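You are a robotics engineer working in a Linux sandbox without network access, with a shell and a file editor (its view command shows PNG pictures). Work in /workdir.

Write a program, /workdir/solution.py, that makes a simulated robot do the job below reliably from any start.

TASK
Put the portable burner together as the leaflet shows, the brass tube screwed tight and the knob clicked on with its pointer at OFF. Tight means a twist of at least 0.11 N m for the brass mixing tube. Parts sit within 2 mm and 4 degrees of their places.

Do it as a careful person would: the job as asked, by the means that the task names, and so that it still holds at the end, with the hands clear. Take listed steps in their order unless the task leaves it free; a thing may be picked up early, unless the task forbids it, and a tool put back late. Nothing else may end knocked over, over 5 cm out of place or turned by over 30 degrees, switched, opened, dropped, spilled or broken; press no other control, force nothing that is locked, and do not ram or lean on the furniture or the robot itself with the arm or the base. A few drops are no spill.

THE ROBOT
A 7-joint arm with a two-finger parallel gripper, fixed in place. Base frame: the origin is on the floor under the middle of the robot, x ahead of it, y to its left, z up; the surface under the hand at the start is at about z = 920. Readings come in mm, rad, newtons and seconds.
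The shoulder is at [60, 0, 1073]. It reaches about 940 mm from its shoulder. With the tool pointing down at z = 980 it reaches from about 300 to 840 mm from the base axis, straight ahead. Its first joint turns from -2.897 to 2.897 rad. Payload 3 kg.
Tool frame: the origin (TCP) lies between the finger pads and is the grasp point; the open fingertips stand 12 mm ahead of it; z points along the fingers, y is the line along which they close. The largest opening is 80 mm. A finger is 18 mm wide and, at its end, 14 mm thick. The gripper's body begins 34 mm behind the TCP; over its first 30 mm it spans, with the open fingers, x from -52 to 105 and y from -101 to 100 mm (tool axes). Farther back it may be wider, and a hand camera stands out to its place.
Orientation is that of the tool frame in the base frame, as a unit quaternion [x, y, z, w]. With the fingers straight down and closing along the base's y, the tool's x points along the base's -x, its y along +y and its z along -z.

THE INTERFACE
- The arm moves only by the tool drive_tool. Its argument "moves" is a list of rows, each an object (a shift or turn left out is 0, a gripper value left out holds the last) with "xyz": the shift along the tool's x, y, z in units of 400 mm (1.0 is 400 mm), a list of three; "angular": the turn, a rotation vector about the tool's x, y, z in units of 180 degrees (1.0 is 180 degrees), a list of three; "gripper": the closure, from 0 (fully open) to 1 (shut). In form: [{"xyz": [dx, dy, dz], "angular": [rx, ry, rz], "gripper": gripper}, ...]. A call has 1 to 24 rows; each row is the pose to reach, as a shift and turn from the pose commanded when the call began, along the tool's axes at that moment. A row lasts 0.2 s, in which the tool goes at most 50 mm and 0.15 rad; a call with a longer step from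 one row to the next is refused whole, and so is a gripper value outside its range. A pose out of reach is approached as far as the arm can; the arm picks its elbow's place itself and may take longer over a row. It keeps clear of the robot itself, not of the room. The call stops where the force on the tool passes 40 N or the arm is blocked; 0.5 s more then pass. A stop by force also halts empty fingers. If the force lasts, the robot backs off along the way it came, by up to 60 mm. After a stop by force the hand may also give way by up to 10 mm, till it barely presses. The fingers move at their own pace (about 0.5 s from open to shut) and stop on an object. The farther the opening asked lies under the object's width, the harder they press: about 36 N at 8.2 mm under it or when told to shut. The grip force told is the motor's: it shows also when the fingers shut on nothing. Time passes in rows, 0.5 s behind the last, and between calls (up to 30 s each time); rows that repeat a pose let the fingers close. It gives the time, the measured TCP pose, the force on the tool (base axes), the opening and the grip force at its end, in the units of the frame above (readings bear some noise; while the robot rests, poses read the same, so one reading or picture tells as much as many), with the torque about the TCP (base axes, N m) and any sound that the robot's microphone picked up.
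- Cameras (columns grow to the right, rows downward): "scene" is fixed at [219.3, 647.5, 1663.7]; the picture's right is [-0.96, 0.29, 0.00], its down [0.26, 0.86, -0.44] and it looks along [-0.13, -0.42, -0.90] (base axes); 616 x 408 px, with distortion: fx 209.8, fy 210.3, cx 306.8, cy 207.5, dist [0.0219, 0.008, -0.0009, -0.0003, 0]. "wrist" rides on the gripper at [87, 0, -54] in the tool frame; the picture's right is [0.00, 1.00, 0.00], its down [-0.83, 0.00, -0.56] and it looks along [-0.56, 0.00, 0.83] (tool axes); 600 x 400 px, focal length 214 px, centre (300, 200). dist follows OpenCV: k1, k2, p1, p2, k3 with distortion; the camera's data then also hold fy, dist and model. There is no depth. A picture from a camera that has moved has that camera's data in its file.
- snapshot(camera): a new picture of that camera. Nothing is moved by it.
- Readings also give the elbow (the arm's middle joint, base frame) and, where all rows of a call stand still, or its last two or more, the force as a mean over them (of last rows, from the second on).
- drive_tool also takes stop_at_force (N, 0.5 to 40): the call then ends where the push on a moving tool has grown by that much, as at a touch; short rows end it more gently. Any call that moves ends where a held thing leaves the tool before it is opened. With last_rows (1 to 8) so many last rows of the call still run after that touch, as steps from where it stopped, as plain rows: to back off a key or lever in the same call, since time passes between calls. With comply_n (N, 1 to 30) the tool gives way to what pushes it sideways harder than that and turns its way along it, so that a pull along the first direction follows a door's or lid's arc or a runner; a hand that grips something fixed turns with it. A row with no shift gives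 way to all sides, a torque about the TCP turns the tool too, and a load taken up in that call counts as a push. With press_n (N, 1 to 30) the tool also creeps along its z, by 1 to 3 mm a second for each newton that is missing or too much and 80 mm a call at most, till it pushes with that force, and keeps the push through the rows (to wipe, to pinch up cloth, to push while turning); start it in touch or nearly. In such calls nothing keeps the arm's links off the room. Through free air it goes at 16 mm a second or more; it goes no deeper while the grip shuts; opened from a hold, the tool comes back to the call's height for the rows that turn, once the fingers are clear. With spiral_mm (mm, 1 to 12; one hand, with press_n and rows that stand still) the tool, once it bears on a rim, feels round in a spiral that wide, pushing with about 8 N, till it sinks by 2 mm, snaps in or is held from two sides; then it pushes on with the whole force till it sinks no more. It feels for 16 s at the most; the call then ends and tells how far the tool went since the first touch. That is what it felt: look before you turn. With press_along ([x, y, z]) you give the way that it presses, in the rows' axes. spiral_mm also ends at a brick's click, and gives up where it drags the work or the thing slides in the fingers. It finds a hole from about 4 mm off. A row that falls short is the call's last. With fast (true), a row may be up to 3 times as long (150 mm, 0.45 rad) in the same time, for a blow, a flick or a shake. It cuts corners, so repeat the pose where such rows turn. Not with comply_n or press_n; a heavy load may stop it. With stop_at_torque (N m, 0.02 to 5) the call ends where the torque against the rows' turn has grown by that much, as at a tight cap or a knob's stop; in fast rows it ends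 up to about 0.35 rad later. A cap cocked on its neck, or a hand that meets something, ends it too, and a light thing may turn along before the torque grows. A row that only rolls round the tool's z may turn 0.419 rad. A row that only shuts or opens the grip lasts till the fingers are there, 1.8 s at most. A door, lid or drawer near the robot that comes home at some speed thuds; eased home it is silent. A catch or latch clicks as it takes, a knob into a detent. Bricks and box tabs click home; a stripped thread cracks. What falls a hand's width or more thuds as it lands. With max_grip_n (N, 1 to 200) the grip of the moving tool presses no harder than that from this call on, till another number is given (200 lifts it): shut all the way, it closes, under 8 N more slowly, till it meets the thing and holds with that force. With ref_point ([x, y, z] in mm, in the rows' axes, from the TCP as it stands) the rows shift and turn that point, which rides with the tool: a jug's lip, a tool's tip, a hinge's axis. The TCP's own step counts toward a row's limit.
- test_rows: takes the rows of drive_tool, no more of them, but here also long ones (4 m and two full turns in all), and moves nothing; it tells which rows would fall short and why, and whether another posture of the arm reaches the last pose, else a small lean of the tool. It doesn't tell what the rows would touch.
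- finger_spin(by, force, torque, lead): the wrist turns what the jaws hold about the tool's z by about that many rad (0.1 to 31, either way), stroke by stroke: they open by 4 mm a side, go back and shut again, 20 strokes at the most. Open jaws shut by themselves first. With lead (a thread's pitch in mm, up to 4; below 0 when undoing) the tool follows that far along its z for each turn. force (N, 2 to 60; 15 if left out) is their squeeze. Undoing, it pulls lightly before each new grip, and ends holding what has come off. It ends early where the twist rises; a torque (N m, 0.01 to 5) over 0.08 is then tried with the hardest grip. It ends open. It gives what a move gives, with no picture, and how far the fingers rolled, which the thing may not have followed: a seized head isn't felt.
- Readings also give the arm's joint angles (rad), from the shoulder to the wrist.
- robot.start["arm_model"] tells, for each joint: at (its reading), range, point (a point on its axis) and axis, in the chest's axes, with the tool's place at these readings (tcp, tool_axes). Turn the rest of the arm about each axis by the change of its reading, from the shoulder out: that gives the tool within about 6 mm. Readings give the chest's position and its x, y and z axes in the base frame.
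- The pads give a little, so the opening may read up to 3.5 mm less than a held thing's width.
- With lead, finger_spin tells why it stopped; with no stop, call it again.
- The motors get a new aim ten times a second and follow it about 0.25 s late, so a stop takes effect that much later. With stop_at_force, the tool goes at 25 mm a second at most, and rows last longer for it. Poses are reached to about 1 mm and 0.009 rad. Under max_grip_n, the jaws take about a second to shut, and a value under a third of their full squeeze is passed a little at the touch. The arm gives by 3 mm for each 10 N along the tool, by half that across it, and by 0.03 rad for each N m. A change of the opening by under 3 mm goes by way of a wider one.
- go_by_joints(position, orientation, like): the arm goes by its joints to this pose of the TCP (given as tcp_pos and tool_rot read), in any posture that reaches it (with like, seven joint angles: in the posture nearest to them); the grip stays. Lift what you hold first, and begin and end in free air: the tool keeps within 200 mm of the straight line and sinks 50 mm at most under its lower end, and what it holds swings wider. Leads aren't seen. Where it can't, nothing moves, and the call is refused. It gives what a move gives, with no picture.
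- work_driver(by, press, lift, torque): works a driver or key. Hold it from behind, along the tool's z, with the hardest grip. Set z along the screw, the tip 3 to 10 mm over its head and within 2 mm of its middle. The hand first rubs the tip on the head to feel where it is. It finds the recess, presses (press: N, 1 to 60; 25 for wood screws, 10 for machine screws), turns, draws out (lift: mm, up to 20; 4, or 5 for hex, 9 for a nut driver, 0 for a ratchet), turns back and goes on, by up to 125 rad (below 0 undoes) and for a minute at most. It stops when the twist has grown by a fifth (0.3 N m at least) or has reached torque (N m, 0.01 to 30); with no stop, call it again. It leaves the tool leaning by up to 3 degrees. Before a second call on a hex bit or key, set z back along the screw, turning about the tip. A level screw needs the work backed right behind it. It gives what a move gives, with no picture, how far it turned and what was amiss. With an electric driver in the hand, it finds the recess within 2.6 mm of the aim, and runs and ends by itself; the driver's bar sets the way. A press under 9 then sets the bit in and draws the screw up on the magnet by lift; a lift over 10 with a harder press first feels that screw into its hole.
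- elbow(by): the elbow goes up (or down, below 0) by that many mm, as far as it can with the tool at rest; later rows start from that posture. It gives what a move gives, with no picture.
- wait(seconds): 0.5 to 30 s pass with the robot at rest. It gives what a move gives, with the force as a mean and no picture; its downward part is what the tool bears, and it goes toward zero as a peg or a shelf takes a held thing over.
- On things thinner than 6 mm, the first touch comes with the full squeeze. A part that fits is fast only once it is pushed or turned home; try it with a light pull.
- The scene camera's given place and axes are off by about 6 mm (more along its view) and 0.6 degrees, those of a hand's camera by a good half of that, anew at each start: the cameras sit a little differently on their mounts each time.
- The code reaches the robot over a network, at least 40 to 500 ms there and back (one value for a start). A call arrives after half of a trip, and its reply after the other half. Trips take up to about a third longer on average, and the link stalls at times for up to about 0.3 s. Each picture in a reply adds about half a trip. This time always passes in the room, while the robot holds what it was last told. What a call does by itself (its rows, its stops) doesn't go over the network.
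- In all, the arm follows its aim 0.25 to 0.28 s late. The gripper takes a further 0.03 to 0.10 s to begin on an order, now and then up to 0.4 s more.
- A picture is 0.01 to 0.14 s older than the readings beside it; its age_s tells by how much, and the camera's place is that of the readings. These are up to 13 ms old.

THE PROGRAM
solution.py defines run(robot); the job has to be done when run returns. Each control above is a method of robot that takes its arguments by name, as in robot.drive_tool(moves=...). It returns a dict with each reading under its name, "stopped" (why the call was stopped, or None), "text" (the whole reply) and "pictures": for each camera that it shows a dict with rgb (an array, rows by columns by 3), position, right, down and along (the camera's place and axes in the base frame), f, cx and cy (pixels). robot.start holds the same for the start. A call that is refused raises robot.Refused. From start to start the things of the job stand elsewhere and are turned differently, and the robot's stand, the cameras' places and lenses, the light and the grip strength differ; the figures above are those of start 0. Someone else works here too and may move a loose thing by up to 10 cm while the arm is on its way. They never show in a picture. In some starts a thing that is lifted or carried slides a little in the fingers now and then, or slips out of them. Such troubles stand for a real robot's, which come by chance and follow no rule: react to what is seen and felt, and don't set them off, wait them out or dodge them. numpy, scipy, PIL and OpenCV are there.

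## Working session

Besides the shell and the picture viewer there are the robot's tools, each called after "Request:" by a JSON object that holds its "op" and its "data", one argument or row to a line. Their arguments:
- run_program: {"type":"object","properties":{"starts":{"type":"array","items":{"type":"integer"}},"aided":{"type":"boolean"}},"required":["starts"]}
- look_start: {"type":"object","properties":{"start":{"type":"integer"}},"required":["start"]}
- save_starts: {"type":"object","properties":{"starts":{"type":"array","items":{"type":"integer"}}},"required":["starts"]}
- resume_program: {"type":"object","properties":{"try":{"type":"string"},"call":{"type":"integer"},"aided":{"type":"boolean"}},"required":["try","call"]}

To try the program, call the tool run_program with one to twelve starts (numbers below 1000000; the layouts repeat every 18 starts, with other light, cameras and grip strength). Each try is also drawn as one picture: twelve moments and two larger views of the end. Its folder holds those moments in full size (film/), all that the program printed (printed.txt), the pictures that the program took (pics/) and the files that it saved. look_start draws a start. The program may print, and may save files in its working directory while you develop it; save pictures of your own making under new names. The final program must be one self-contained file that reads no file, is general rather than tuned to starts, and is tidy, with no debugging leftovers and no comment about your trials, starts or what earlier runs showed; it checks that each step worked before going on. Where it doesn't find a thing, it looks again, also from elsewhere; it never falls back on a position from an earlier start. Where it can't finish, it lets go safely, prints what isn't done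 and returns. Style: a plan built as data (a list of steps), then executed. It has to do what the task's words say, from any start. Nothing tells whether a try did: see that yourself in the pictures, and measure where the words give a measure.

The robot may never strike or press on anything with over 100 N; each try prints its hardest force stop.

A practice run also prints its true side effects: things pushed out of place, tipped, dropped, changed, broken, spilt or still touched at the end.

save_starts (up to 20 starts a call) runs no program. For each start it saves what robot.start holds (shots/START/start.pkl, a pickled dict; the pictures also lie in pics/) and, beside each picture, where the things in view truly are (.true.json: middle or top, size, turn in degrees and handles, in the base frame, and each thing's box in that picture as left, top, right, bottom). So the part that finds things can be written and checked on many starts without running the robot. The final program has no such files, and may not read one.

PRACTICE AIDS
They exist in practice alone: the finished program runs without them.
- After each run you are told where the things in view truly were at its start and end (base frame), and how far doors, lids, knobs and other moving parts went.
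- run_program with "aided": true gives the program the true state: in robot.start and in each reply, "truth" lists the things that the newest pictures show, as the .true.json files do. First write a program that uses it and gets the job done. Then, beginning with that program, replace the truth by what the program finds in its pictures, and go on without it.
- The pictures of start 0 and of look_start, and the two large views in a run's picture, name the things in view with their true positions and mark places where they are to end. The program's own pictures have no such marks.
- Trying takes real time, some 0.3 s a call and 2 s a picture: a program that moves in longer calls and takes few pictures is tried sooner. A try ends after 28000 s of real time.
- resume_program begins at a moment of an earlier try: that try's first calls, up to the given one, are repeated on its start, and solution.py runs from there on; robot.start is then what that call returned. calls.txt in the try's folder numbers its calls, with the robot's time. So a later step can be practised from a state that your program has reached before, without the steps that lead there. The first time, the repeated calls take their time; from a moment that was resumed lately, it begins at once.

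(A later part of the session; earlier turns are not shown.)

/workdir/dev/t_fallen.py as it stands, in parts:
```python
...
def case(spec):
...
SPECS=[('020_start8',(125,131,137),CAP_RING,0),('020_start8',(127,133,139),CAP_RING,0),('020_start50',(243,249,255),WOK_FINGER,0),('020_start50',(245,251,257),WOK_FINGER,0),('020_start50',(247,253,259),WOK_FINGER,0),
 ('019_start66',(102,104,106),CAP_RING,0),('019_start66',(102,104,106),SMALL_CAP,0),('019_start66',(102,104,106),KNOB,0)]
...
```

```bash
cd /workdir; cat src/3*.py src/45*.py
```

```text
# ---------------------------------------------------------------- moving the arm

REACH = 706


def tool_down(xyz, yaw):
    return flat(*xyz, yaw) @ POINT_DOWN


def tool_yaw(T):
    """The way the hand faces, seen from above: from its camera towards its fingers."""
    return yaw_of(T @ POINT_DOWN)


def bearing(T):
    return bearing_in(pose(SHOULDER), T)


def wrist_turn(T):
    """The hand's yaw against the line from the shoulder; the last joint allows -119 to 209."""
    return wrap(tool_yaw(T) - bearing(T) - 45) + 45


def stretch(T):
    """How far the wrist's middle joint is from the shoulder; the arm allows a little more than REACH."""
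    along, across = apply(inv(T), SHOULDER)[2] + 210, np.hypot(*apply(inv(T), SHOULDER)[:2])
    return np.hypot(along, across - 88)


def at_height(T, z):
    """The pose straight above T, leaning outward as far as the arm needs to get there."""
    for lean in range(0, 40, 2):
        raised = pose(turn=lean * heading(bearing(T) - 90)) @ T
        raised[:3, 3] = *T[:2, 3], z
        if stretch(raised) < REACH - 10:
            break
    return raised


def line(start, goal, pace):
    """Poses along a straight line, gentle at both ends, turning the way the wrist allows."""
    spin = wrist_turn(goal) - wrist_turn(start) + wrap(bearing(goal) - bearing(start))
    lean = turn_of(flat(0, 0, 0, -spin) @ goal @ inv(start))
    way = goal[:3, 3] - start[:3, 3]
    need = max(np.linalg.norm(way) / pace, (abs(spin) + np.linalg.norm(lean)) / 8.3)
    count = 1
    while (steps := np.minimum(np.minimum(np.arange(count), np.arange(count)[::-1]) + 1, 3) / 3).sum() < need:
        count += 1
    poses = []
    for share in np.cumsum(steps) / steps.sum():
        T = flat(0, 0, 0, share * spin) @ pose(turn=share * lean) @ start
        T[:3, 3] = start[:3, 3] + share * way
        poses.append(T)
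    return poses


class Arm:
    """The robot, driven by poses in the base frame."""

    def __init__(self, robot):
        self.robot = robot
        self.mount = np.eye(4)    # the camera's true pose against the given one
        self.offsets = []         # the camera's given places on the tool, against the usual one
        self.note(robot.start)
        self.aim = self.pose

    def note(self, reply):
        self.reply, self.gap = reply, reply["finger_gap"]
        self.pose = pose(reply["tcp_pos"])
        self.pose[:3, :3] = Rotation.from_quat(reply["tool_rot"]).as_matrix()
        return reply

    def ask(self, control, **arguments):
        try:
            return self.note(getattr(self.robot, control)(**arguments))
        except self.robot.Refused as refusal:
            raise Setback(refusal) from None

    def drive(self, poses, gap=None, **options):
        """Runs through the poses in one call; tells whether it was stopped."""
        rows = []
        for T in poses:
            step = inv(self.aim) @ T
            rows.append({"xyz": (step[:3, 3] / 400).tolist(), "angular": (turn_of(step) / 180).tolist()})
            if gap is not None:
                rows[-1]["gripper"] = float(np.clip(1 - gap / 80, 0, 1))
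        reply = self.ask("drive_tool", moves=rows, **options)
        off = inv(poses[-1]) @ self.pose
        lost = reply["stopped"] or "press_n" in options or np.linalg.norm(off[:3, 3]) > 2.5
        trust = 0.7 if np.linalg.norm(step[:3, 3]) > 60 else 0.35
        self.aim = self.pose if lost else poses[-1] @ pose(trust * off[:3, 3], trust * turn_of(off))
        return bool(reply["stopped"])

    def move(self, goal, pace=42, gap=None, **options):
        """Goes straight to the goal at up to pace mm a row; tells whether it was stopped."""
        poses = line(self.aim, goal, pace) + [goal]
        while poses:
            if self.drive(poses[:24], gap, **options):
                return True
            poses = line(self.aim, goal, pace) + [goal] if len(poses) > 24 else []
        return False

    def lift(self, by, pace=42, **options):
        return self.move(shifted(self.aim, (0, 0, by)), pace, **options)

    def settle(self, goal):
        """Makes up for what the arm still lacks of a pose that it has nearly reached."""
        for _ in range(2):
            way, turn = (goal - self.aim)[:3, 3], turn_of(goal @ inv(self.aim))
            if np.linalg.norm(way * (1, 1, 0.4)) > 0.25 or np.linalg.norm(turn) > 0.3:
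                self.move(goal, 10)

    def open_to(self, gap):
        self.drive([self.aim], gap)

    def call(self, control, **arguments):
        """Uses one of the robot's own controls."""
        reply = self.ask(control, **arguments)
        self.aim = self.pose
        return reply

    def look(self):
        """Takes a picture; its camera's place tells the tool's pose more finely than the readings do."""
        picture = self.robot.snapshot(camera="wrist")["pictures"]["wrist"]
        self.offsets.append((inv(self.pose) @ given_pose(picture) - CAMERA_ON_TOOL)[:3, 3])
        off = np.mean(self.offsets, 0)
        self.pose = given_pose(picture) @ inv(shifted(CAMERA_ON_TOOL, off * (abs(off) > 0.8)))
        return View(picture, self.mount, self.pose, self.gap)


# ---------------------------------------------------------------- choosing grasps and routes

HOVER = 40    # over a part, for the last look before gripping it
OVER = 24     # over a seat, for the last look before setting a part down


@dataclass
class Grasp:
    cost: float = np.inf
    thing: Thing = None
    hold: Hold = None
    grip: np.ndarray = None    # the tool in the part's frame
    turn: np.ndarray = None    # of the part's frame as it is picked up
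    seat: Thing = None         # the part as it will be set down

    def tool(self, height=0):
        """The tool's pose at the part, or over it on a way along the pads."""
        T = self.thing.pose @ self.turn @ self.grip
        return shifted(T, height * unit((0, 0, 1) - T[2, 1] * T[:3, 1]))


def strain(relief, tool):
    """How awkward a pose of the tool is: for the wrist, the arm's reach and the room around the hand."""
    lean = 180 - tilt_of(tool)
    if lean > 55 or not -100 < wrist_turn(tool) < 190 or stretch(shifted(tool, (0, 0, OVER))) > REACH:
        return np.inf
    body = apply(tool, HAND_POINTS)
    room = min(relief.room(body).min(), body[:, 2].min() - TABLE_Z)
    awkward = ((wrist_turn(tool) - 40) / 120) ** 2 + max(0, stretch(shifted(tool, (0, 0, HOVER))) - 675) / 8
    return 50 / room + awkward + lean ** 2 / 200 if room >= 2 else np.inf


def choose_grasp(scene, thing, seats):
    """The easiest way to take a thing from where it is to one of the seats."""
    relief, unbuilt = Relief(scene.bodies(thing)), Relief(scene.bodies(thing, *scene.riders(scene.case)))

    def cost_at(place, grip, fingers):
        """In a seat, the fingers needn't keep away from the parts that are fitted around it."""
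        tool = place.pose @ grip
        points = apply(tool, fingers)
        rooms = [each.room(points).min() for each in (unbuilt, unbuilt if place.on is scene.case else relief)]
        if not rooms[0] or points[:, 2].min() < TABLE_Z + 1:
            return np.inf
        return strain(relief, tool) + sum(15 / max(room, 0.5) for room in rooms)

    best = Grasp()
    turns = [flat(0, 0, 0, turn) for turn in thing.kind.turns]
    ends = [Thing(thing.kind, seat.place @ turn, seat.on) for seat in seats for turn in turns]
    for hold in thing.kind.holds:
        opened, parted = finger_points(hold.opening), finger_points(hold.width + hold.release)
        for grip in hold.grips:
            picking = [cost_at(thing, turn @ grip, opened) for turn in turns]
            if min(picking) < best.cost - 4:
                placing = [cost_at(end, grip, parted) for end in ends]
                cost = min(picking) + min(placing, default=np.inf)
                if cost < best.cost:
                    best = Grasp(cost, thing, hold, grip, turns[np.argmin(picking)], ends[np.argmin(placing)])
    return best


def choose_route(relief, points, start, goal, hub):
    """The corners of a way up, across and down that keeps the points, in the tool's frame, clear of everything."""
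    def inward(T):
        way = (hub[:3, 3] - T[:3, 3]) * (1, 1, 0)
        return shifted(T, unit(way) * min(130, np.linalg.norm(way)))

    best, route = np.inf, None
    for z in range(1040, 1260, 25):
        first, last = at_height(start, max(z, start[2, 3])), at_height(goal, max(z, goal[2, 3]))
        for middle in ([], [inward(first)], [inward(last)], [inward(first), inward(last)]):
            corners = [first] + middle + [last]
            poses = [T for a, b in zip(corners, corners[1:]) for T in line(a, b, 30)]
            rooms = np.array([relief.room(apply(T, points)).min() for T in poses])
            cost = ((20 - rooms) ** 2).sum() / 20 + 3 * len(middle) + z / 50
            if rooms.min() > 0 and cost < best and all(-110 < wrist_turn(T) < 200 for T in middle):
                best, route = cost, corners + [goal]
    return route and [b for a, b in zip([start] + route, route) if not np.allclose(a, b, atol=0.01)]


# ---------------------------------------------------------------- the plan

@dataclass(eq=False)
class Step:
    part: Part
    seat: np.ndarray          # in the case's frame
    finish: str = "let_go"    # the method of Job that takes over once the part is set down
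    proud: float = 0          # how far over its seat the part rests till it is made fast
    covered: bool = True      # whether later parts come to lie over it

    def accepts(self, off):
        """Whether the part sits right with this pose in its seat's frame; one with play has to be nearer."""
        turned = len(self.part.turns) == 1 and abs(yaw_of(off)) > 3.5
        return np.hypot(*off[:2, 3]) < (1.4 if self.finish == "centre" else 2) and tilt_of(off) < 3 and not turned


PLAN = [
    Step(TUBE, flat(0, 0, 4), "screw_tight", proud=4),
    Step(DRIP_RING, flat(0, 0, 0), "centre"),
    Step(LARGE_CROWN, flat(0, 0, 4)),
    Step(CAP_RING, flat(0, 0, 22), "centre"),
    Step(SMALL_CROWN, flat(0, 0, 20)),
    Step(SMALL_CAP, flat(0, 0, 42), covered=False),
    *(Step(WOK_FINGER, flat(0, 0, 0, angle) @ pose((102, 0, 0)), covered=False) for angle in SLOT_ANGLES),
    Step(KNOB, flat(0, -118, 2, 90), "click_on", proud=12, covered=False),
]

# Where the hand looks from: x and y in the case's frame, the height, and the yaw against the case's y.
OUTLOOKS = {"left": (-400, -110, 1230, 0), "middle": (0, -110, 1230, 0),
            "right": (210, -110, 1230, 0), "side": (130, 30, 1200, -60)}
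CLOSE_LOOKS = [(0, 0, 1090, yaw) for yaw in (-55, 55, 165)]

# What is looked for first in which pictures: within which x and y of the case's frame, how finely, at which yaws.
LEFT, RIGHT = ("left",), ("right", "side")
SEARCHES = [
    (WALL, RIGHT, (330, 620), (0, 0), 4, range(-16, 17, 2)),
    (LEAFLET, RIGHT, (40, 340), (100, 420), 8, range(-32, 33, 4)),
    (REST, RIGHT, (130, 440), (-180, 300), 8, range(-90, 90, 8)),
    (HOB, LEFT, (-440, -440), (-20, 320), 4, range(-16, 17, 2)),
    *((part, LEFT, (-780, -130), (-280, 160), 3, (0,)) for part in (DRIP_RING, LARGE_CROWN, CAP_RING)),
    *((part, RIGHT, (-60, 500), (-280, 340), 3, (0,)) for part in (SMALL_CROWN, TUBE, KNOB, SMALL_CAP)),
]

# The places that are gone through for a thing that isn't near where it should be, in the case's frame.
SWEEP = [(0, -20), (240, -100), (440, -100), (280, 170), (-240, -60), (-460, -60), (-680, -60)]
SIDES = (0, 70, -70)    # the hand's yaws for looking at a place
```

```bash
cd /workdir; cat src/50*.py
```

```text
# ---------------------------------------------------------------- doing the job

ATTEMPTS = 8
NEAR = 17     # over a seat, where a part is still clear of it
SLIDES = [pose((x, 0, z), (0, turn, 0)) for x in (0, -4, 4) for z in (0, 4) for turn in (0, -10, 10)]


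class Job:
    def __init__(self, robot):
        self.arm, self.scene = Arm(robot), Scene()
        self.case = self.scene.case
        self.done = {}        # the thing that each finished step has fitted
        self.amiss = []       # a step for each time that its part was seen to sit wrong
        self.vacated = []     # the places on the counter that parts were taken from
        self.hold = self.source = None    # how the held part is held, and where it came from

    # ------------------------------------------------------------ getting about

    @property
    def held(self):
        return next(iter(self.scene.riders(self.arm)), None)

    def outlook(self, x, y, z, yaw):
        return tool_down(apply(self.case.pose, (x, y, z - CASE_Z)), yaw_of(self.case.pose) + 90 + yaw)

    @property
    def hub(self):
        return self.outlook(*OUTLOOKS["middle"])

    def go(self, goal, *pace, **options):
        if self.arm.move(goal, *pace, **options):
            raise Setback(self.arm.reply["stopped"].split(";")[0])

    def travel(self, goal, gap=None):
        """Goes up, across and down to the goal, clear of everything; the fingers open to gap on the way across."""
        arm, held = self.arm, self.held
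        points = [HAND_POINTS, finger_points(arm.gap), finger_points(gap or arm.gap)]
        if held:
            points.append(apply(held.place, rim_points(held.kind.shape, 8)))
        route = choose_route(Relief(self.scene.bodies(held)), np.concatenate(points), arm.pose, goal, self.hub)
        if route is None:
            raise Setback("there is no free way")
        for corner in route:
            self.go(corner, gap=gap if apart(corner, arm.pose) > 3 or corner is route[-1] else None)
        if abs(arm.reply["joint angles"][2]) > 0.7 and goal[2, 3] > 1080:
            arm.call("elbow", by=150)

    # ------------------------------------------------------------ finding things

    def sight_case(self):
        """Finds the case by its four slots, and its front by the red mark."""
        arm, start = self.arm, self.arm.pose
        for turn in (0, 45, -45, 90, 0):
            view = arm.look()
            goal = tool_down(start[:3, 3] + (0, 0, 80), tool_yaw(start) + turn)
            if self.scene.search(self.case, [view], flat(*start[:3, 3]), (-250, 450), (-480, 480), 8, range(0, 90, 6), 0.35):
                T = turn_to_mark([view], self.case.pose)
                if T is not None:
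                    return self.case.put(T)
                goal = tool_down((*self.case.pose[:2, 3] - (110, 0), start[2, 3]), turn)
            self.go(goal)
        raise Stuck("the case is not in sight")

    def calibrate(self):
        """Fits the case and the camera's seat on the hand to pictures from all round."""
        views = []
        for outlook in (OUTLOOKS["middle"], *CLOSE_LOOKS):
            self.go(self.outlook(*outlook))
            views.append(self.arm.look())
        found = fit(views, CASE.shape, self.case.pose, [6, 6, 0, 0, 0, 3], (), (10, 8, 6, 4, 3, 2, 2, 2),
                    mount_slack=[3, 3, 5, 0.5, 0.5, 0.5])
        if found.share < 0.7:
            raise Setback("the case doesn't fit its pictures")
        self.case.put(found.pose)
        self.arm.mount = self.arm.mount @ found.mount

    def survey(self):
        """Finds the case, then the parts and what stands around them."""
        self.sight_case()
        self.calibrate()
        for nearer in (0, 40):
            views = {}
            for kind, names, *where in SEARCHES:
                thing = self.scene.of(kind)[0]
                for name in names:
                    if name not in views and not thing.known:
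                        self.go(self.outlook(*np.add(OUTLOOKS[name], (0, 0, -nearer, nearer / 2))))
                        views[name] = self.arm.look()
                if not thing.known:
                    self.scene.search(thing, [views[name] for name in names], self.case.pose, *where)

    def refit_case(self, views):
        """Follows the case if it has been nudged; tells whether it shows about where it was."""
        found = self.scene.judge(self.case, views, self.case.pose)
        if found.share > SURE:
            self.case.put(found.pose)
        return found.share > SURE

    def look_at(self, place, side):
        relief, inward = Relief(self.scene.bodies(self.held)), unit((self.hub - place)[:3, 3] * (1, 1, 0))
        spots = [flat(*place[:2, 3], 1150) @ pose(by * inward) for by in range(40, 700, 40)]
        tools = [tool_down(spot[:3, 3], bearing(spot) + side) for spot in spots]
        self.travel(min(tools, key=lambda T: strain(relief, T) + apart(T, place) / 60))
        return self.arm.look()

    def find(self, thing, places):
        """Looks for a thing around these places, from one side after another; tells whether it was found."""
        small, views = isinstance(thing.kind, Part), [[] for _ in places]
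        step, yaws = (3, (0,)) if small else (8, range(-90, 90, 6) if thing.place is None else range(-42, 43, 6))
        for side in SIDES:
            for place, taken in zip(places, views):
                taken.append(self.look_at(place, side))
                frame = flat(*place[:3, 3], 0 if thing.place is None else yaw_of(thing.pose))
                if thing.kind is not WOK_FINGER and self.scene.search(thing, taken, frame, (-150, 150), (-150, 150), step, yaws):
                    return True
        fits = [self.scene.search_fallen(thing, taken, place) for place, taken in zip(places, views) if small]
        found = max(fits, key=lambda found: found.evidence, default=None)
        if found and found.evidence > 30:
            thing.put(found.pose)
        return thing.known

    def locate(self, thing):
        """Makes sure that a thing's place is known, if need be by going through the whole counter."""
        if thing.on:
            self.locate(thing.on)
        sweep = [self.case.pose @ pose((x, y, 0)) for x, y in SWEEP]
        if not (thing.known or self.find(thing, thing.leads) or self.find(thing, sweep)):
            raise Stuck(f"the {thing.kind.name} is not to be seen")

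    def doubts(self, view, place):
        """The loose things near a place that don't show in a view where they were."""
        loose = [thing for thing in self.scene.things if thing.known and thing.on is None
                 and thing.kind not in (WALL, HOB, LEAFLET) and apart(thing.pose, place) < 220]
        judged = [(thing, self.scene.judge(thing, [view], thing.pose)) for thing in loose]
        return [thing for thing, found in judged
                if found.count > 2 * FEW and (found.share < 0.4 or apart(found.pose, thing.pose) > 6)]

    # ------------------------------------------------------------ picking up

    def easiest(self, things, seats):
        for thing in things:
            self.locate(thing)
        return min((choose_grasp(self.scene, thing, seats) for thing in things), key=lambda grasp: grasp.cost)

    def approach(self, things, seats):
        """Goes over the easiest of the things to take to one of the seats; gives the grasp and a picture."""
        checked = []
        while True:
            grasp = self.easiest(things, seats)
            if grasp.thing is None:
                raise Setback("there is no room for the hand")
            self.travel(at_height(grasp.tool(HOVER), 1110), grasp.hold.opening)
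            view = self.arm.look()
            doubtful = [thing for thing in self.doubts(view, grasp.tool()) if thing not in checked]
            if not doubtful:
                return grasp, view
            for thing in doubtful:
                thing.lose()
                self.find(thing, thing.leads)
            checked += doubtful

    def pick_up(self, things, seats):
        """Takes the easiest of the things; gives the seat that it is to go to."""
        arm, scene = self.arm, self.scene
        grasp, above = self.approach(things, seats)
        thing, hold = grasp.thing, grasp.hold
        self.go(grasp.tool(HOVER))
        views = [above, arm.look()]
        found = scene.judge(thing, views if thing.kind is WOK_FINGER else views[1:], thing.pose)
        if found.share < 0.3 and thing.on is not self.case:
            carried_off = thing.on and scene.judge(thing.on, views[1:], thing.on.pose).share < 0.4
            (thing.on if carried_off else thing).lose()
            raise Setback("it is not where it was")
        if found.share >= 0.3:
            thing.put(found.pose, thing.on)
        self.go(grasp.tool(HOVER - 20), 12)
        if arm.move(grasp.tool(), 6, stop_at_force=6) and (arm.pose - grasp.tool())[2, 3] > 2:
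            thing.lose()
            raise Setback("the fingers met something")
        arm.settle(grasp.tool())
        arm.open_to(0)
        if not hold.suits(arm.gap):
            arm.open_to(hold.opening)
            thing.lose()
            raise Setback("the fingers didn't close on it")
        self.hold, self.source = hold, thing.pose
        if thing.pose[2, 3] < TABLE_Z + 1:
            self.vacated.append(thing.pose)
        off = inv(arm.pose) @ grasp.tool()
        thing.place, thing.on = pose(off[:3, 3] * (1, 0, 1), turn_of(off) * (0, 1, 0)) @ inv(grasp.grip), arm
        self.draw_up()
        return grasp.seat

    def draw_up(self):
        """Lifts the held part off what it rests on; leaves it there if it is caught."""
        where = Thing(self.held.kind, self.held.pose)
        if self.arm.lift(20, 10, stop_at_force=12):
            self.check_hold()
            self.let_go(where)
            raise Setback("it is caught")

    def check_hold(self, view=None):
        """Makes sure that the part is still in the fingers, and follows it if it is seen to have slid."""
        held = self.held
        if not self.hold.suits(self.arm.gap):
            raise Setback("it has slipped from the fingers")
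        if not self.hold.shows:
            return
        view, others = view or self.arm.look(), self.scene.bodies(held)
        for slides in (SLIDES[:1], SLIDES):
            starts = [view.tool @ slide @ held.place for slide in slides]
            found = best_fit([view], held.kind.shape, starts, [3, 0.5, 3, 1, 5, 1], others, frame=view.tool)
            if found.share > 0.55 and found.count > 2 * FEW:
                way, sight = (found.pose - held.pose)[:3, 3], unit(found.pose[:3, 3] - view.eye)
                turn = turn_of(found.pose @ inv(held.pose))
                if np.linalg.norm(way - 0.7 * sight * (way @ sight)) > 0.7 or np.linalg.norm(turn) > 2:
                    swing = bearing_in(found.pose, view.tool) - bearing_in(held.pose, view.tool)
                    held.put(found.pose @ flat(0, 0, 0, swing * (len(held.kind.turns) > 1)), self.arm)
                return

    # ------------------------------------------------------------ setting down

    def tool_for(self, seat, height=0):
        """The tool's pose that has the held part at a height over a seat."""
        return shifted(seat.pose @ inv(self.held.place), (0, 0, height))

    def miss(self, seat):
        """How far the held part's foot is from a seat, along the base's axes."""
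        return (self.held.pose - seat.pose)[:3, 3]

    def press(self, rows, force, **options):
        down = self.arm.aim[:3, :3].T @ (0, 0, -1)
        self.arm.drive([self.arm.aim] * rows, press_n=force, press_along=down.tolist(), **options)

    def bring_over(self, seat):
        """Carries the held part over a seat, and measures both."""
        for _ in range(3):
            self.travel(self.tool_for(seat, OVER + 10))
            view = self.arm.look()
            self.check_hold(view)
            if seat.on is None or self.refit_case([view]):
                return
            self.case.lose()
            self.locate(self.case)
        raise Setback("the case doesn't show clearly")

    def set_down(self, seat, proud):
        """Lowers the held part into its seat by feel: with a touch, then a push, then feeling around."""
        arm = self.arm
        for _ in range(2):
            self.bring_over(seat)
            if not arm.move(self.tool_for(seat, NEAR), 6, stop_at_force=4):
                arm.settle(self.tool_for(seat, NEAR))
                arm.lift(-NEAR - 5, 2, stop_at_force=4)
                for rows, options, bound in ((0, {}, 1.8), (8, {}, 1.8), (3, {"spiral_mm": 3}, 3.5)):
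                    if rows:
                        self.press(rows, 7, **options)
                    self.check_hold()
                    if self.miss(seat)[2] < proud + bound:
                        return
            self.draw_up()
        raise Setback("it doesn't go into its place")

    def open_seats(self, thing, stances):
        """Ways to set a part down at the most open of the places that have come free."""
        relief, rim = Relief(self.scene.bodies(thing)), rim_points(thing.kind.shape, 8)
        around = np.concatenate([radius * heading(ALL_ROUND) for radius in (40, 80, 120)])
        spots = sorted(self.vacated or [self.source], key=lambda T: -relief.room(apply(T, around)).mean())[:2]
        poses = [flat(*T[:2, 3], TABLE_Z, yaw) @ stance for T in spots for yaw in range(0, 360, 30) for stance in stances]
        return [Thing(thing.kind, T) for T in poses if relief.room(apply(T, rim)).min() > 0]

    def put_aside(self, seat):
        self.bring_over(seat)
        if not self.arm.move(self.tool_for(seat, NEAR), 6, stop_at_force=4):
            self.arm.lift(-NEAR - 8, 2, stop_at_force=3)
        self.check_hold()
        self.let_go(seat)
        self.withdraw()

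    # ------------------------------------------------------------ finishing a step

    def let_go(self, seat):
        held = self.held
        self.arm.open_to(self.arm.gap + self.hold.release)
        held.place, held.on = seat.place, seat.on

    def withdraw(self):
        self.go(shifted(self.arm.aim, (0, 0, OVER + 10)), 10)

    def centre(self, seat):
        """Shifts the held part to the middle of the play that it has in its seat."""
        for bound in np.linspace(0.7, 1.1, 7):
            off = self.miss(seat) * (1, 1, 0)
            if np.linalg.norm(off) < bound:
                break
            self.arm.move(shifted(self.arm.aim, (0, 0, 2.5) - 0.8 * off), 2, stop_at_force=5)
            self.arm.lift(-5, 1.5, stop_at_force=3)
            self.arm.look()
        self.let_go(seat)

    def screw_tight(self, seat):
        """Stands the hand upright over the tube and spins it down the three turns of its thread."""
        arm, tube = self.arm, self.held
        self.let_go(seat)
        upright = tool_down(apply(seat.pose, (0, 0, 28)), bearing(seat.pose) + 45)
        self.go(upright, 10)
        arm.settle(upright)
        rolled = 0
        for _ in range(3):
            reply = arm.call("finger_spin", by=22, force=20, torque=0.16, lead=1.0)
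            rolled += reply["fingers rolled"]
            if "rose to the torque" in reply["text"]:
                break
        else:
            raise Setback("it doesn't get tight")
        if rolled < 14:
            arm.call("finger_spin", by=-rolled - 2, force=20, lead=-1.0)
            arm.open_to(TUBE.holds[0].opening)
            tube.put(shifted(seat.pose, (0, 0, 4)), self.case)
            raise Setback("it jams on its thread")

    def click_on(self, seat):
        """Presses the knob home and tries it with a light pull."""
        arm = self.arm
        for force, options in ((11, {}), (8, {"spiral_mm": 3}), (16, {})):
            self.press(3 if options else 10, force, **options)
            self.check_hold()
            low = self.miss(seat)[2] < 5
            arm.lift(force * 0.3 + 1, 1)
            if arm.lift(6, 1, stop_at_force=3) and low:
                return self.let_go(seat)
            arm.lift(-12, 2, stop_at_force=4)
        self.draw_up()
        raise Setback("it doesn't click on")

    def check_seats(self, steps, views, least=1):
        """Looks at fitted parts, if in doubt from more sides; a step whose part is seen to sit wrong is undone."""
        sides, doubtful = list(SIDES), dict.fromkeys(steps)
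        while doubtful and sides:
            while len(views) < least:
                views.append(self.look_at(self.case.pose, sides.pop(0)))
            least += 1
            self.refit_case(views)
            fits = {step: self.scene.inspect(self.done[step], views) for step in doubtful}
            doubtful = {step: found for step, found in fits.items() if found.share < 0.4 or found.count < 3 * FEW
                        or not step.accepts(inv(self.done[step].pose) @ found.pose)}
        for step, found in doubtful.items():
            if found.count < 3 * FEW or 0.3 < found.share < 0.4:
                continue
            self.amiss.append(step)
            if self.amiss.count(step) > 2 or step.proud and found.share > 0.3:
                print(f"The {step.part.name} may not sit right.")
            elif found.share > 0.3:
                self.done.pop(step).put(found.pose, self.case)
            else:
                self.done.pop(step).lose()
        if any(step not in self.done for step in steps):
            raise Setback("a part doesn't sit right")

    # ------------------------------------------------------------ the steps

    def turn_round(self, thing, seat):
        """Sets a part down in the open, upright if that can be done, while it can't well go to its seat as it lies."""
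        for _ in range(2):
            cost = self.easiest([thing], [seat]).cost
            if cost < (17 if thing.kind is KNOB or tilt_of(thing.pose) > 35 else np.inf):
                return
            seats = self.open_seats(thing, thing.kind.stances[:1])
            if self.easiest([thing], seats).thing is None:
                seats = self.open_seats(thing, thing.kind.stances[1:3])
            self.put_aside(self.pick_up([thing], seats))

    def fit_part(self, step):
        things = [thing for thing in self.scene.of(step.part) if thing not in self.done.values()]
        seat = Thing(step.part, step.seat, self.case)
        loose = [thing for thing in things if thing.on is not self.scene.rest][:1]
        if loose:
            self.turn_round(loose[0], seat)
        seat = self.pick_up(loose or things, [seat])
        thing = self.held
        self.set_down(seat, step.proud)
        getattr(self, step.finish)(seat)
        self.withdraw()
        self.done[step] = thing
        self.check_seats([step], [] if step.part is WOK_FINGER else [self.arm.look()])

    def free_hand(self):
        """Puts down what is held, or notes along which way it was lost."""
        held = self.held
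        if held and self.hold.suits(self.arm.gap):
            relief = Relief(self.scene.bodies(held))
            seats = self.open_seats(held, held.kind.stances[:3]) or [Thing(held.kind, self.source)]
            self.put_aside(min(seats, key=lambda seat: strain(relief, self.tool_for(seat))))
        elif held:
            count = int(apart(held.pose, self.source) / 220 + 1.5)
            held.lose([flat(*at) for at in np.linspace(held.pose[:3, 3], self.source[:3, 3], 2 * count + 1)[1::2]])

    def persist(self, action, *arguments):
        """Carries an action out, beginning anew after each setback."""
        for _ in range(ATTEMPTS):
            try:
                self.free_hand()
                return action(*arguments)
            except Setback as setback:
                print(f"Trying again: {setback}.")
        raise Stuck("too many attempts have failed")

    @property
    def todo(self):
        return [step for step in PLAN if step not in self.done]

    def advance(self):
        """Does the first step that is open; after the last, looks the whole burner over."""
        if self.todo:
            self.fit_part(self.todo[0])
        if not self.todo:
            self.check_seats([step for step in PLAN if not step.covered], [], least=2)

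    def leave(self):
        """Takes the hand clear, empty."""
        try:
            self.free_hand()
        except (Setback, Stuck):
            if self.held:
                self.arm.lift(TABLE_Z - self.arm.pose[2, 3], 5, stop_at_force=4)
                self.arm.open_to(self.arm.gap + self.hold.release)
        self.arm.move(at_height(self.arm.aim, max(self.arm.aim[2, 3], 1150)), stop_at_force=15)


def run(robot):
    job = Job(robot)
    try:
        job.persist(job.survey)
        while job.todo:
            job.persist(job.advance)
        print("The burner is put together.")
    except Stuck as reason:
        print(f"Stopped: {reason}. Not fitted: " + ", ".join(step.part.name for step in job.todo) + ".")
    job.leave()
```

```bash
cd /workdir; cat dev/log.py dev/t_fallen.py dev/lib.py dev/t_find.py dev/drops.py dev/l.sh
```

```text
# ---- development layer
import pickle as _pk, time as _time, traceback as _tb, sys as _sys
np.set_printoptions(suppress=True, linewidth=250, precision=1)
_F = open('log.txt', 'w', buffering=1)
_S = {'n': 0, 'job': None, 'truth': None}
_SKIP = ('clock', 'tcp_pos', 'tool_rot', 'wrist_force', 'moment', 'finger_gap', 'grip_force', 'joint', 'elbow', 'chest', 'mean force')
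def _log(*a): print(*a, file=_F)
def _who():
    f = _sys._getframe(2); out = []
    while f and len(out) < 3:
        if f.f_code.co_name not in ('go', 'move', 'drive', 'w', '<listcomp>', '<genexpr>', 'lift', 'call', 'ask', 'look') and not f.f_code.co_name.startswith('_'): out.append(f.f_code.co_name)
        f = f.f_back
    return '<'.join(out[:2])
def _d(T): return f"{T[:3,3]} r{turn_of(T)}"
def _true(t):
    T = flat(*t['centre'][:2], t['foot_top_z'][0], t['yaw']); n = t['name']
    if 'case' in n: T = T @ pose((0, 19, 58))
    if 'wok' in n and t['tilt'] < 20: T = T @ pose((22.3, 0, 0))
    if 'knob' in n: T = T @ flat(0, 0, 0, 90)
    return T
def _near(thing, T):
    c = [t for t in _S['truth'] or [] if t['name'] == thing.kind.name or 'case' in t['name'] and thing.kind is CASE]
    if not c: return ''
    t = min(c, key=lambda t: apart(_true(t), T))
    return f" TRUE-me {(_true(t) - T)[:3,3]} yaw {wrap(yaw_of(_true(t)) - yaw_of(T)):.0f} tilt {t['tilt']}"
class _Robot:
    def __init__(s, r): s.r = r; s.start = r.start; s.Refused = r.Refused
    def __getattr__(s, name):
        def w(**k):
            rep = getattr(s.r, name)(**k); _S['n'] += 1
            if name == 'snapshot':
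                _S['truth'] = rep.get('truth'); j = _S['job']; pic = dict(rep['pictures'][k['camera']]); pic['rgb'] = cv2.imencode('.png', np.asarray(pic['rgb']))[1]
                th = j.scene.things
                _pk.dump({'pic': pic, 'mount': j.arm.mount, 'gap': j.arm.gap, 'off': np.mean(j.arm.offsets + [np.zeros(3)], 0), 'keys': list(rep), 'truth': rep.get('truth'),
                          'things': [(t.place if not t.leads or t is j.case else None, th.index(t.on) if isinstance(t.on, Thing) else None if t.on is None else 'arm') for t in th]}, open(f"snap_{_S['n']:03d}_{_who().replace('<', '-')}.pkl", 'wb'))
                _log(f"{_S['n']:3d} look {_who()}")
                seen = _S.setdefault('seen', {})
                for i, t in enumerate(rep.get('truth') or []):
                    if 'wok' in t['name'] and t['tilt'] < 5: continue
                    old = seen.get(t['name']); seen[t['name']] = t
                    if old and not (j.held and j.held.kind.name == t['name']) and (np.linalg.norm(np.subtract(old['centre'], t['centre'])) > 4 or abs(old['tilt'] - t['tilt']) > 4): _log('    MOVED', t['name'], old['centre'], '->', t['centre'], 'yaw', old['yaw'], t['yaw'], 'tilt', t['tilt'])
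            else:
                _pk.dump((name, k, {a: b for a, b in rep.items() if a not in ('pictures', 'truth')}), _D)
                o = {a: b for a, b in k.items() if a not in ('moves', 'press_along')}
                _log(f"{_S['n']:3d} {rep['clock']:6.1f} {name[:6]} {_who()} n{len(k.get('moves', []))} {o or ''} p={np.array(rep['tcp_pos'])} F={np.array(rep['wrist_force'])} gap={rep['finger_gap']} q3={rep['joint angles'][2]:.1f}", ' | '.join(l[:110] for l in rep['text'].split('\n') if not l.startswith(_SKIP)))
            return rep
        return w
def _wrap(cls, name, after):
    old = getattr(cls, name)
    def w(s, *a, **k):
        r = old(s, *a, **k); after(s, r, *a, **k); return r
    setattr(cls, name, w)
_wrap(Scene, 'judge', lambda s, r, thing, views, T, *a: _log(f"    judge {thing.kind.name} {r.pose[:2,3]} moved {apart(r.pose, T):.1f} share {r.share:.2f}/{r.count}{_near(thing, r.pose)}") if 'search' not in _who() else None)
_wrap(Scene, 'search', lambda s, r, thing, *a, **k: _log(f"    search {thing.kind.name} {r}" + (f" {thing.pose[:2,3]}{_near(thing, thing.pose)}" if r else '')))
_wrap(Scene, 'search_fallen', lambda s, r, thing, *a: _log(f"    FALLEN {thing.kind.name} {_d(r.pose)} share {r.share:.2f}/{r.count} ev {r.evidence:.0f}{_near(thing, r.pose)} cpu {_time.process_time():.0f}"))
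_wrap(Scene, 'inspect', lambda s, r, thing, views: _log(f"    SEATED {thing.kind.name} {_d(inv(thing.pose) @ r.pose)} share {r.share:.2f}/{r.count} views {len(views)}{_near(thing, thing.pose)} cpu {_time.process_time():.0f}"))
def _bf(*a, **k):
    r = _bf0(*a, **k); _S['fit'] = r; _S['starts'] = len(a[2]); return r
_bf0, best_fit = best_fit, _bf
def _hold(s, r, *a):
    if not s.hold.shows and not a: return
    f = _S.get('fit') if s.hold.shows else None
    _log(f"    hold {s.held.place[:3,3]} lean {(s.held.place[:2,2]*57.3)}" + (f" fit {f.share:.2f}/{f.count}/{_S['starts']}" if f else '') + _near(s.held, s.held.pose))
_wrap(Job, 'check_hold', _hold)
_D = open('drives.pkl', 'wb', buffering=0)
_wrap(Job, 'miss', lambda s, r, seat: _log(f"    miss {r} turn {turn_of(s.held.pose @ inv(seat.pose))}"))
_wrap(Job, 'approach', lambda s, r, *a: _log(f"    grasp cost {r[0].cost:.1f} lean {180 - tilt_of(r[0].tool()):.0f} wrist {wrist_turn(r[0].tool()):.0f} width {r[0].hold.width}"))
_wrap(Job, '__init__', lambda s, r, *a: _S.update(job=s))
_wrap(Setback, '__init__', lambda s, r, *a: _log('SETBACK', a))
_wrap(Stuck, '__init__', lambda s, r, *a: _log('STUCK', a))
_fp = Job.fit_part
def _fit_part(s, step): _log('=====', step.part.name); return _fp(s, step)
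Job.fit_part = _fit_part
_run = run
def run(robot):
    try: _run(_Robot(robot))
    except Exception: _log(_tb.format_exc()); print(_tb.format_exc()[-600:])
exec(open('/workdir/dev/lib.py').read())
def case(spec):
    run,ns,kind,pick=spec; D=[sn(run,n) for n in ns]; S=D[-1]['scene']; V=[d['view'] for d in D]
    ts=[t for t in S.of(kind) if t.place is None] or [t for t in S.of(kind) if t.on is S.case][pick:] or S.of(kind)
    t=ts[0]; t.leads=[1]; t.on=None
    place=V[0].tool@pose((0,0,0)); out=[]
    tr=[(u['centre'],u['tilt']) for u in D[0]['truth'] if u['name']==kind.name]
    for tilts in ([np.eye(4)],ASKEW):
        t0=time.process_time(); F=sorted(S.search_fallen(t,V,place,tilts),key=lambda f:-f.evidence); s=[]; seen=[]
        for f in F:
            P=apply(f.pose,rim_points(kind.shape,5)); c=(P.min(0)+P.max(0))/2
            if any(np.linalg.norm(c-o)<3 for o in seen): continue
            seen.append(c); e=min([np.linalg.norm(c-x) for x,_ in tr],default=999)
            s.append(f"e{e:.0f} t{tilt_of(f.pose):.0f} {f.share:.2f}/{f.evidence:.0f}")
        out.append(f"[{time.process_time()-t0:.0f}s] "+', '.join(s[:3]))
    return f"{run[4:]} {ns[0]} {kind.name[-11:]}: "+' || '.join(out)
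def lastlooks(run): return [int(f.split('snap_')[1][:3]) for f in lsn(run) if 'look_at' in f]
SPECS=[('020_start8',(125,131,137),CAP_RING,0),('020_start8',(127,133,139),CAP_RING,0),('020_start50',(243,249,255),WOK_FINGER,0),('020_start50',(245,251,257),WOK_FINGER,0),('020_start50',(247,253,259),WOK_FINGER,0),
 ('019_start66',(102,104,106),CAP_RING,0),('019_start66',(102,104,106),SMALL_CAP,0),('019_start66',(102,104,106),KNOB,0)]
for r in ('020_start60','020_start61','020_start64'):
    SPECS+=[(r,lastlooks(r)[-2:],k,0) for k in (SMALL_CAP,KNOB)]
SPECS+=[('020_start61',lastlooks('020_start61')[-2:],WOK_FINGER,1)]
if __name__=='__main__':
  from multiprocessing import Pool
  with Pool(2) as p:
    for r in p.imap(case,[SPECS[int(a)] for a in sys.argv[1:]] or SPECS): print(r,flush=True)
import glob,pickle,sys
for f in sorted(glob.glob('/workdir/src/*.py')): exec(compile(open(f).read(),f,'exec'))
from PIL import Image
from scipy.optimize import least_squares
LOG=[]
def trace(*a): LOG.append(a)
np.set_printoptions(suppress=True,linewidth=200,precision=2)
def load(f): return pickle.load(open(f,'rb'))
def overlay(view,items,scale=4,pad=25,others=(),box=None,gamma=1.3):
    """items: (shape,T)"""
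    os_=[]
    for k,(shape,T) in enumerate(items):
        o=Outline(view,shape,T,list(others)+[b for j,b in enumerate(items) if j!=k])
        if len(o.points): o.search(T,2); os_.append((o,view.pixels(apply(T,o.points)),o.misses(T)))
    if box is None:
        if os_:
            P=np.concatenate([p for o,p,m in os_]); box=np.r_[np.maximum(P.min(0)-pad,0),P.max(0)+pad].astype(int)
        else: box=(0,0,600,400)
    im=view.rgb[box[1]:box[3],box[0]:box[2]]; im=(255*(im/255)**(1/gamma)).astype('u1')
    if scale>20: scale=scale/max(im.shape[:2])
    im=cv2.resize(im,None,fx=scale,fy=scale,interpolation=cv2.INTER_CUBIC)
    for o,p,m in os_:
        for q,w,e in zip(p,o.weight,m):
            c=(0,255,0) if w>.15 and abs(e)<.9 else (255,0,0)
            cv2.circle(im,tuple(((q-box[:2]+.5)*scale-.5).round().astype(int).tolist()),1,c,-1)
    return im
def save(ims,out='/workdir/v/a.png',cols=2):
    h=max(i.shape[0] for i in ims); w=max(i.shape[1] for i in ims)
    W=np.zeros((h*((len(ims)+cols-1)//cols),w*cols,3),'u1')
    for k,i in enumerate(ims): W[(k//cols)*h:(k//cols)*h+i.shape[0],(k%cols)*w:(k%cols)*w+i.shape[1]]=i
    Image.fromarray(W).save(out)
def snaps(run): return {'_'.join(f.split('/')[-1].split('_')[2:])[:-4]:load(f) for f in sorted(glob.glob(f'/workdir/runs/{run}*/snap*.pkl'))}
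def dimfit(views,make,d0,T,slack,others=(),mount_slack=np.zeros(6),dslack=1.0,iters=4):
    """fit dims too (dev only). make(d)->shape with the same topology"""
    d=np.array(d0,float); slack=np.r_[slack,mount_slack]; free=slack>0; x=np.zeros(free.sum()); dslack=np.broadcast_to(dslack,len(d))
    def unpack(x):
        full=np.zeros(12); full[free]=x*slack[free]; return T@pose(full[:3],full[3:6]),pose(full[6:9],full[9:])
    for it in range(iters):
        reach=(5,3,2,2,2,2,2)[it]
        body,mount=unpack(x); os_=[]; D=[]
        for v in views:
            old=v.camera; v.camera=old@mount
            o=Outline(v,make(d),body,others); 
            if len(o.points):
                o.search(body,reach)
                # derivative of points wrt dims by nearest edge points
                def pts(dd):
                    P=[]
                    for s in make(dd): P.append(apply(s.at,s.edges(apply(inv(body@s.at),v.eye),2.0)[0]))
                    return np.concatenate(P)
                from scipy.spatial import cKDTree
                G=[]
                for k in range(len(d)):
                    e=np.eye(len(d))[k]*1e-4; P=pts(d+e); dist,i=cKDTree(P).query(o.points); g=(P[i]-o.points)/1e-4; g[dist>1e-3]=0; G.append(g)
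                os_.append(o); D.append(np.array(G))
            v.camera=old
        P0=[o.points.copy() for o in os_]
        def res(y):
            body,mount=unpack(y[:len(x)]); out=[]
            for o,G,P in zip(os_,D,P0):
                o.points=P+np.einsum('k,kij->ij',y[len(x):],G); out.append(o.misses(body,o.view.camera@mount)*np.sqrt(o.weight))
            return np.concatenate(out+[y[:len(x)]*.5,(d+y[len(x):]-d0)/dslack*.5])
        r=least_squares(res,np.r_[x,0*d],loss='cauchy',f_scale=reach/5)
        x=r.x[:len(x)]; d=d+r.x[len(x):]
    body,mount=unpack(x)
    print('dims',d,'pos',body[:3,3],'yaw %.2f tilt %.2f'%(yaw_of(body),tilt_of(body)),'mount',mount[:3,3],turn_of(mount),'med',np.median(abs(r.fun)).round(3),len(r.fun))
    return d,body,mount
def lsn(run): return sorted(glob.glob(f'/workdir/runs/{run}*/snap*.pkl'))
def vw(f):
    d=load(f); return mkview(d) if d['pic']['rgb'].shape[1]==600 else View(d['pic'])
TC1 = flat(457.56, 33.4, 978, -91.63)
def desc(T): return f"{T[:3,3]} yaw={yaw_of(T):.1f} zax={T[:2,2]*57.3}"
import json,time
def layout(s):
    """merged truth of layout s%18"""
    th=[]
    L=[json.load(open(f'/workdir/shots/{s%18}/pics/000_{c}.true.json'))['things'] for c in ('scene','wrist')]+[load(f)['truth'] for f in glob.glob(f'/workdir/runs/01[34]_start{18+s%18}/snap*')]
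    for l in L:
        for t in l:
            if not any(t['name']==u['name'] and np.linalg.norm(np.subtract(t['centre'],u['centre']))<5 for u in th): th.append(t)
    out={}
    for t in th:
        T=flat(*t['centre'][:2],t['foot_top_z'][0],t['yaw']); n=t['name']
        if 'case' in n: T=T@pose((0,19,58))
        if 'wok' in n: T=T@pose((22.3,0,0)); out.setdefault('wok',[]).append(T); continue
        if 'knob' in n: T=T@flat(0,0,0,90)
        out[n]=T
    return out
def survey(s): return {f.split('_')[-1][:-4]:vw(f) for f in sorted(glob.glob(f'/workdir/runs/01[34]_start{s}/snap*'))}
def csurvey(s):
    V=survey(s); C,M=load('/workdir/dev/cal.pkl')[s]
    for v in V.values(): v.camera=v.given@M
    return V,C
NAMES={'brass mixing tube':TUBE,'drip ring':DRIP_RING,'large burner crown':LARGE_CROWN,'cap ring':CAP_RING,'small burner crown':SMALL_CROWN,'small burner cap':SMALL_CAP,'gas knob':KNOB}
def ld(f):
    d=load(f); d['pic']['rgb']=cv2.imdecode(d['pic']['rgb'],1); d['view']=mkview(d) if d['pic']['rgb'].shape[1]==600 else None
    S=Scene(); arm=type('A',(),{})(); arm.pose=d['view'].tool if d['view'] else None
    for t,(p,on) in zip(S.things,d['things']): t.place=p; t.on=None if on is None else arm if on=='arm' else S.things[on]
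    d['scene']=S; d['arm']=arm; return d
def sn(run,n): return ld(glob.glob(f'/workdir/runs/{run}*/snap_{n:03d}_*')[0])

def mkview(d):
    off=d.get('off',np.zeros(3)); return View(d['pic'],d['mount'],given_pose(d['pic'])@inv(shifted(CAMERA_ON_TOOL,off*(abs(off)>0.8))),d['gap'])
def true_pose(t):
    T = flat(*t['centre'][:2], t['foot_top_z'][0], t['yaw']); n = t['name']
    if 'case' in n: T = T @ pose((0, 19, 58))
    if 'wok' in n and t['tilt'] < 20: T = T @ pose((22.3, 0, 0))
    if 'knob' in n: T = T @ flat(0, 0, 0, 90)
    return T
def held_of(d): return next((t for t in d['scene'].things if t.on is d['arm']),None)
def truth_of(d,t,T=None):
    c=[u for u in d['truth'] or [] if u['name']==t.kind.name]
    return min(c,key=lambda u:np.linalg.norm((true_pose(u)-(t.pose if T is None else T))[:3,3])) if c else None
exec(open('/workdir/dev/lib.py').read())
import collections
def job(run):
    fs=sorted(glob.glob(run+'/snap*')); fs=[f for f in fs[:16] if 'survey' in f.split('_')[-1].split('-')[0] or 'look-survey' in f]
    D=[ld(f) for f in fs[-3:]]; V=dict(zip(('right','side','left') if '018_' not in run else ('left','right','side'),[d['view'] for d in D])); S=Scene(); S.case.put(D[-1]['scene'].case.pose); out=[]
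    tr={u['name']:true_pose(u) for d in D for u in d['truth']}
    for kind,names,*where in SEARCHES:
        t=S.of(kind)[0]; L=[]; j=Scene.judge
        lk=likeness
        def judge(s,th,views,T,sl):
            r=j(s,th,views,T,sl); sure=0.6*r.share+0.4*lk(views,th.kind.shape,r.pose,s.bodies(th)) if isinstance(kind,Part) else r.share
            L.append((r.pose,sure,M[len(L)])); return r
        M=[]
        def pk(*a):
            r=PK(*a); M[:]=[m for m,T in r]; return r
        globals()['peaks']=pk; S.judge=lambda *a: judge(S,*a)
        ok=S.search(t,[V[n] for n in names],S.case.pose,*where); T=tr.get(kind.name)
        good=[l[1:] for l in L if T is None or apart(l[0],T)<4]; bad=[l[1:] for l in L if T is not None and apart(l[0],T)>=8]
        out.append((kind.name,run[-11:],ok and (T is None or apart(t.pose,T)<4),*max(good,key=lambda l:l[0]*l[1],default=(0,0)),*max(bad,key=lambda l:l[0]*l[1],default=(0,0))))
    return out
PK=peaks
from multiprocessing import Pool
with Pool(2) as p: R=sum(p.map(job,sorted(glob.glob('/workdir/runs/01[89]*')),1),[])
for kind,*_ in SEARCHES:
    r=[x for x in R if x[0]==kind.name]; w=sorted(r,key=lambda x:x[3]*x[4]-x[5]*x[6])[:2]
    print(f"{kind.name:19s} miss {[x[1] for x in r if not x[2]]} min sure {min(x[3] for x in r):.2f} match {min(x[4] for x in r):.2f}; false sure {max(x[5] for x in r):.2f} match {max(x[6] for x in r):.2f} worst",' '.join(f"{x[1]}:[{x[3]:.2f} {x[4]:.2f} v {x[5]:.2f} {x[6]:.2f}]" for x in w))
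import glob,re,sys
for f in sorted(glob.glob(f'/workdir/runs/{sys.argv[1]}*/log.txt')):
    L=open(f).read().split('\n'); part=None; lifts=0
    for i,l in enumerate(L):
        if l.startswith('====='): part=l[6:]
        if 'draw_up<pick_up' in l: lifts+=1
        if l.startswith('SETBACK') and ('left the tool' in l or 'slipped' in l):
            p=[re.search(r'p=\[(.*?)\]',x).group(1).split() for x in L[max(i-8,0):i] if ' p=[' in x][-1]
            rest=L[i+1:]; end=next((k for k,x in enumerate(rest) if 'draw_up' in x or 'STUCK' in x),len(rest)); rest=rest[:end+1]
            mv=[x for x in rest if 'MOVED '+part in x]; fl=[x for x in rest if 'FALLEN' in x]; sb=sum('SETBACK' in x for x in rest)
            print(f[14:-8],f'lift{lifts}',part[-12:],[round(float(a)) for a in p],re.sub(r'.*-> ','',mv[0]).replace('.0','') if mv else '-',f'fallen{len(fl)} setbacks{sb}','STUCK' if 'STUCK' in rest[-1] else '')
#!/bin/bash
# l.sh RUN FROM_REGEX N
grep -v "settle<\|travel<" /workdir/runs/$1/log.txt | sed 's/the force on the tool changed.*/force/; s/drive_ //; s/ q3=[-0-9.]*//; s/look look</look /; s/ TRUE-me/ T/; s/ tilt 0//; s/stop_at_force/saf/; s/the tool went since the first touch/went/' | tr -s ' ' | sed -n "/$2/,\$p" | head -${3:-40} | cut -c1-${4:-170}
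```

```bash
cd /workdir; export OMP_NUM_THREADS=1 OPENBLAS_NUM_THREADS=1
python3 - <<'E'
s=open('dev/t_fallen.py').read()
s=s.replace("def case(spec):\n    run,ns,kind,pick=spec;","def case(i):\n    run,ns,kind,pick=SPECS[i];")
s=s.replace("[SPECS[int(a)] for a in sys.argv[1:]] or SPECS","[int(a) for a in sys.argv[1:]] or range(len(SPECS))")
open('dev/t_fallen.py','w').write(s)
E
time python3 dev/t_fallen.py
```

```text
start8 125 cap ring: [9s] e1 t1 0.79/198, e203 t3 0.65/15, e207 t7 0.63/13 || [15s] e1 t1 0.80/203, e30 t20 0.46/-23, e27 t20 0.44/-30
start8 127 cap ring: [9s] e322 t8 0.39/-26, e239 t6 0.36/-31, e230 t8 0.34/-34 || [14s] e346 t57 0.59/37, e328 t57 0.58/33, e316 t57 0.58/33
start50 243 port finger: [29s] e9 t89 0.96/358, e118 t12 0.64/42, e108 t14 0.57/41 || [364s] e115 t30 0.54/11, e111 t30 0.48/-6, e110 t29 0.47/-11
start50 245 port finger: [27s] e8 t88 0.96/366, e206 t87 0.83/30, e175 t90 0.81/26 || [269s] e106 t54 0.56/47, e108 t46 0.56/46, e103 t53 0.53/26
Still running in the background as job /tmp/bash_jobs.1000/f977d0e1d757 (pid 6917).
```

```bash
cat /tmp/bash_jobs.1000/f977d0e1d757/stdout; tail -5 /tmp/bash_jobs.1000/f977d0e1d757/stderr
```

```text
start8 125 cap ring: [9s] e1 t1 0.79/198, e203 t3 0.65/15, e207 t7 0.63/13 || [15s] e1 t1 0.80/203, e30 t20 0.46/-23, e27 t20 0.44/-30
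start8 127 cap ring: [9s] e322 t8 0.39/-26, e239 t6 0.36/-31, e230 t8 0.34/-34 || [14s] e346 t57 0.59/37, e328 t57 0.58/33, e316 t57 0.58/33
start50 243 port finger: [29s] e9 t89 0.96/358, e118 t12 0.64/42, e108 t14 0.57/41 || [364s] e115 t30 0.54/11, e111 t30 0.48/-6, e110 t29 0.47/-11
start50 245 port finger: [27s] e8 t88 0.96/366, e206 t87 0.83/30, e175 t90 0.81/26 || [269s] e106 t54 0.56/47, e108 t46 0.56/46, e103 t53 0.53/26
start50 247 port finger: [32s] e127 t88 0.48/-3, e122 t81 0.44/-10, e126 t82 0.44/-10 || [270s] e93 t57 0.73/94, e108 t143 0.80/77, e102 t89 0.79/70
start66 102 cap ring: [13s] e18 t18 0.43/-58, e25 t8 0.40/-64, e25 t8 0.38/-74 || [16s] e38 t32 0.47/-16, e38 t33 0.43/-37, e38 t34 0.41/-42
start66 102  burner cap: [6s] e357 t8 0.61/14, e365 t1 0.52/2, e354 t17 0.51/1 || [9s] e376 t46 0.65/35, e364 t45 0.58/15, e363 t42 0.54/7
start66 102 gas knob: [13s] e374 t7 0.49/-2, e373 t10 0.47/-9, e448 t13 0.40/-46 || [89s] e364 t17 0.67/37, e374 t30 0.53/8, e364 t28 0.49/-2
start60 247  burner cap: [7s] e152 t4 1.00/21, e147 t5 0.59/12, e165 t0 0.00/-0 || [8s] e145 t46 0.71/22, e160 t51 0.94/16, e151 t57 1.00/16
start60 247 gas knob: [12s] e1 t0 1.00/178, e241 t2 0.92/21, e194 t15 0.54/8 || [104s] e200 t10 0.67/33, e237 t46 0.80/31, e239 t46 0.72/20
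start61 269  burner cap: [7s] e155 t8 0.67/20, e104 t13 0.65/6, e163 t1 1.00/6 || [10s] e73 t49 0.77/38, e70 t48 0.77/36, e71 t49 0.77/25
start61 269 gas knob: [12s] e2 t1 0.99/173, e206 t13 0.71/48, e202 t9 0.58/15 || [101s] e211 t33 0.78/58, e221 t65 0.68/15, e215 t57 0.52/1
start64 243  burner cap: [7s] e100 t3 0.64/7, e102 t14 0.61/5, e120 t0 0.47/-1 || [10s] e74 t50 0.79/38, e69 t48 0.73/32, e69 t46 0.71/25
start64 243 gas knob: [13s] e1 t1 0.99/170, e190 t6 0.59/20, e14 t6 0.48/-8 || [82s] e168 t57 0.54/9, e203 t50 0.33/-10, e172 t29 0.45/-15
start61 269 port finger: [32s] e90 t3 0.90/48, e93 t1 1.00/32, e90 t5 0.76/22 || [354s] e109 t96 0.90/49, e92 t31 1.00/24, e47 t32 0.86/15

real	19m10.619s
user	32m24.261s
sys	0m2.443s
```

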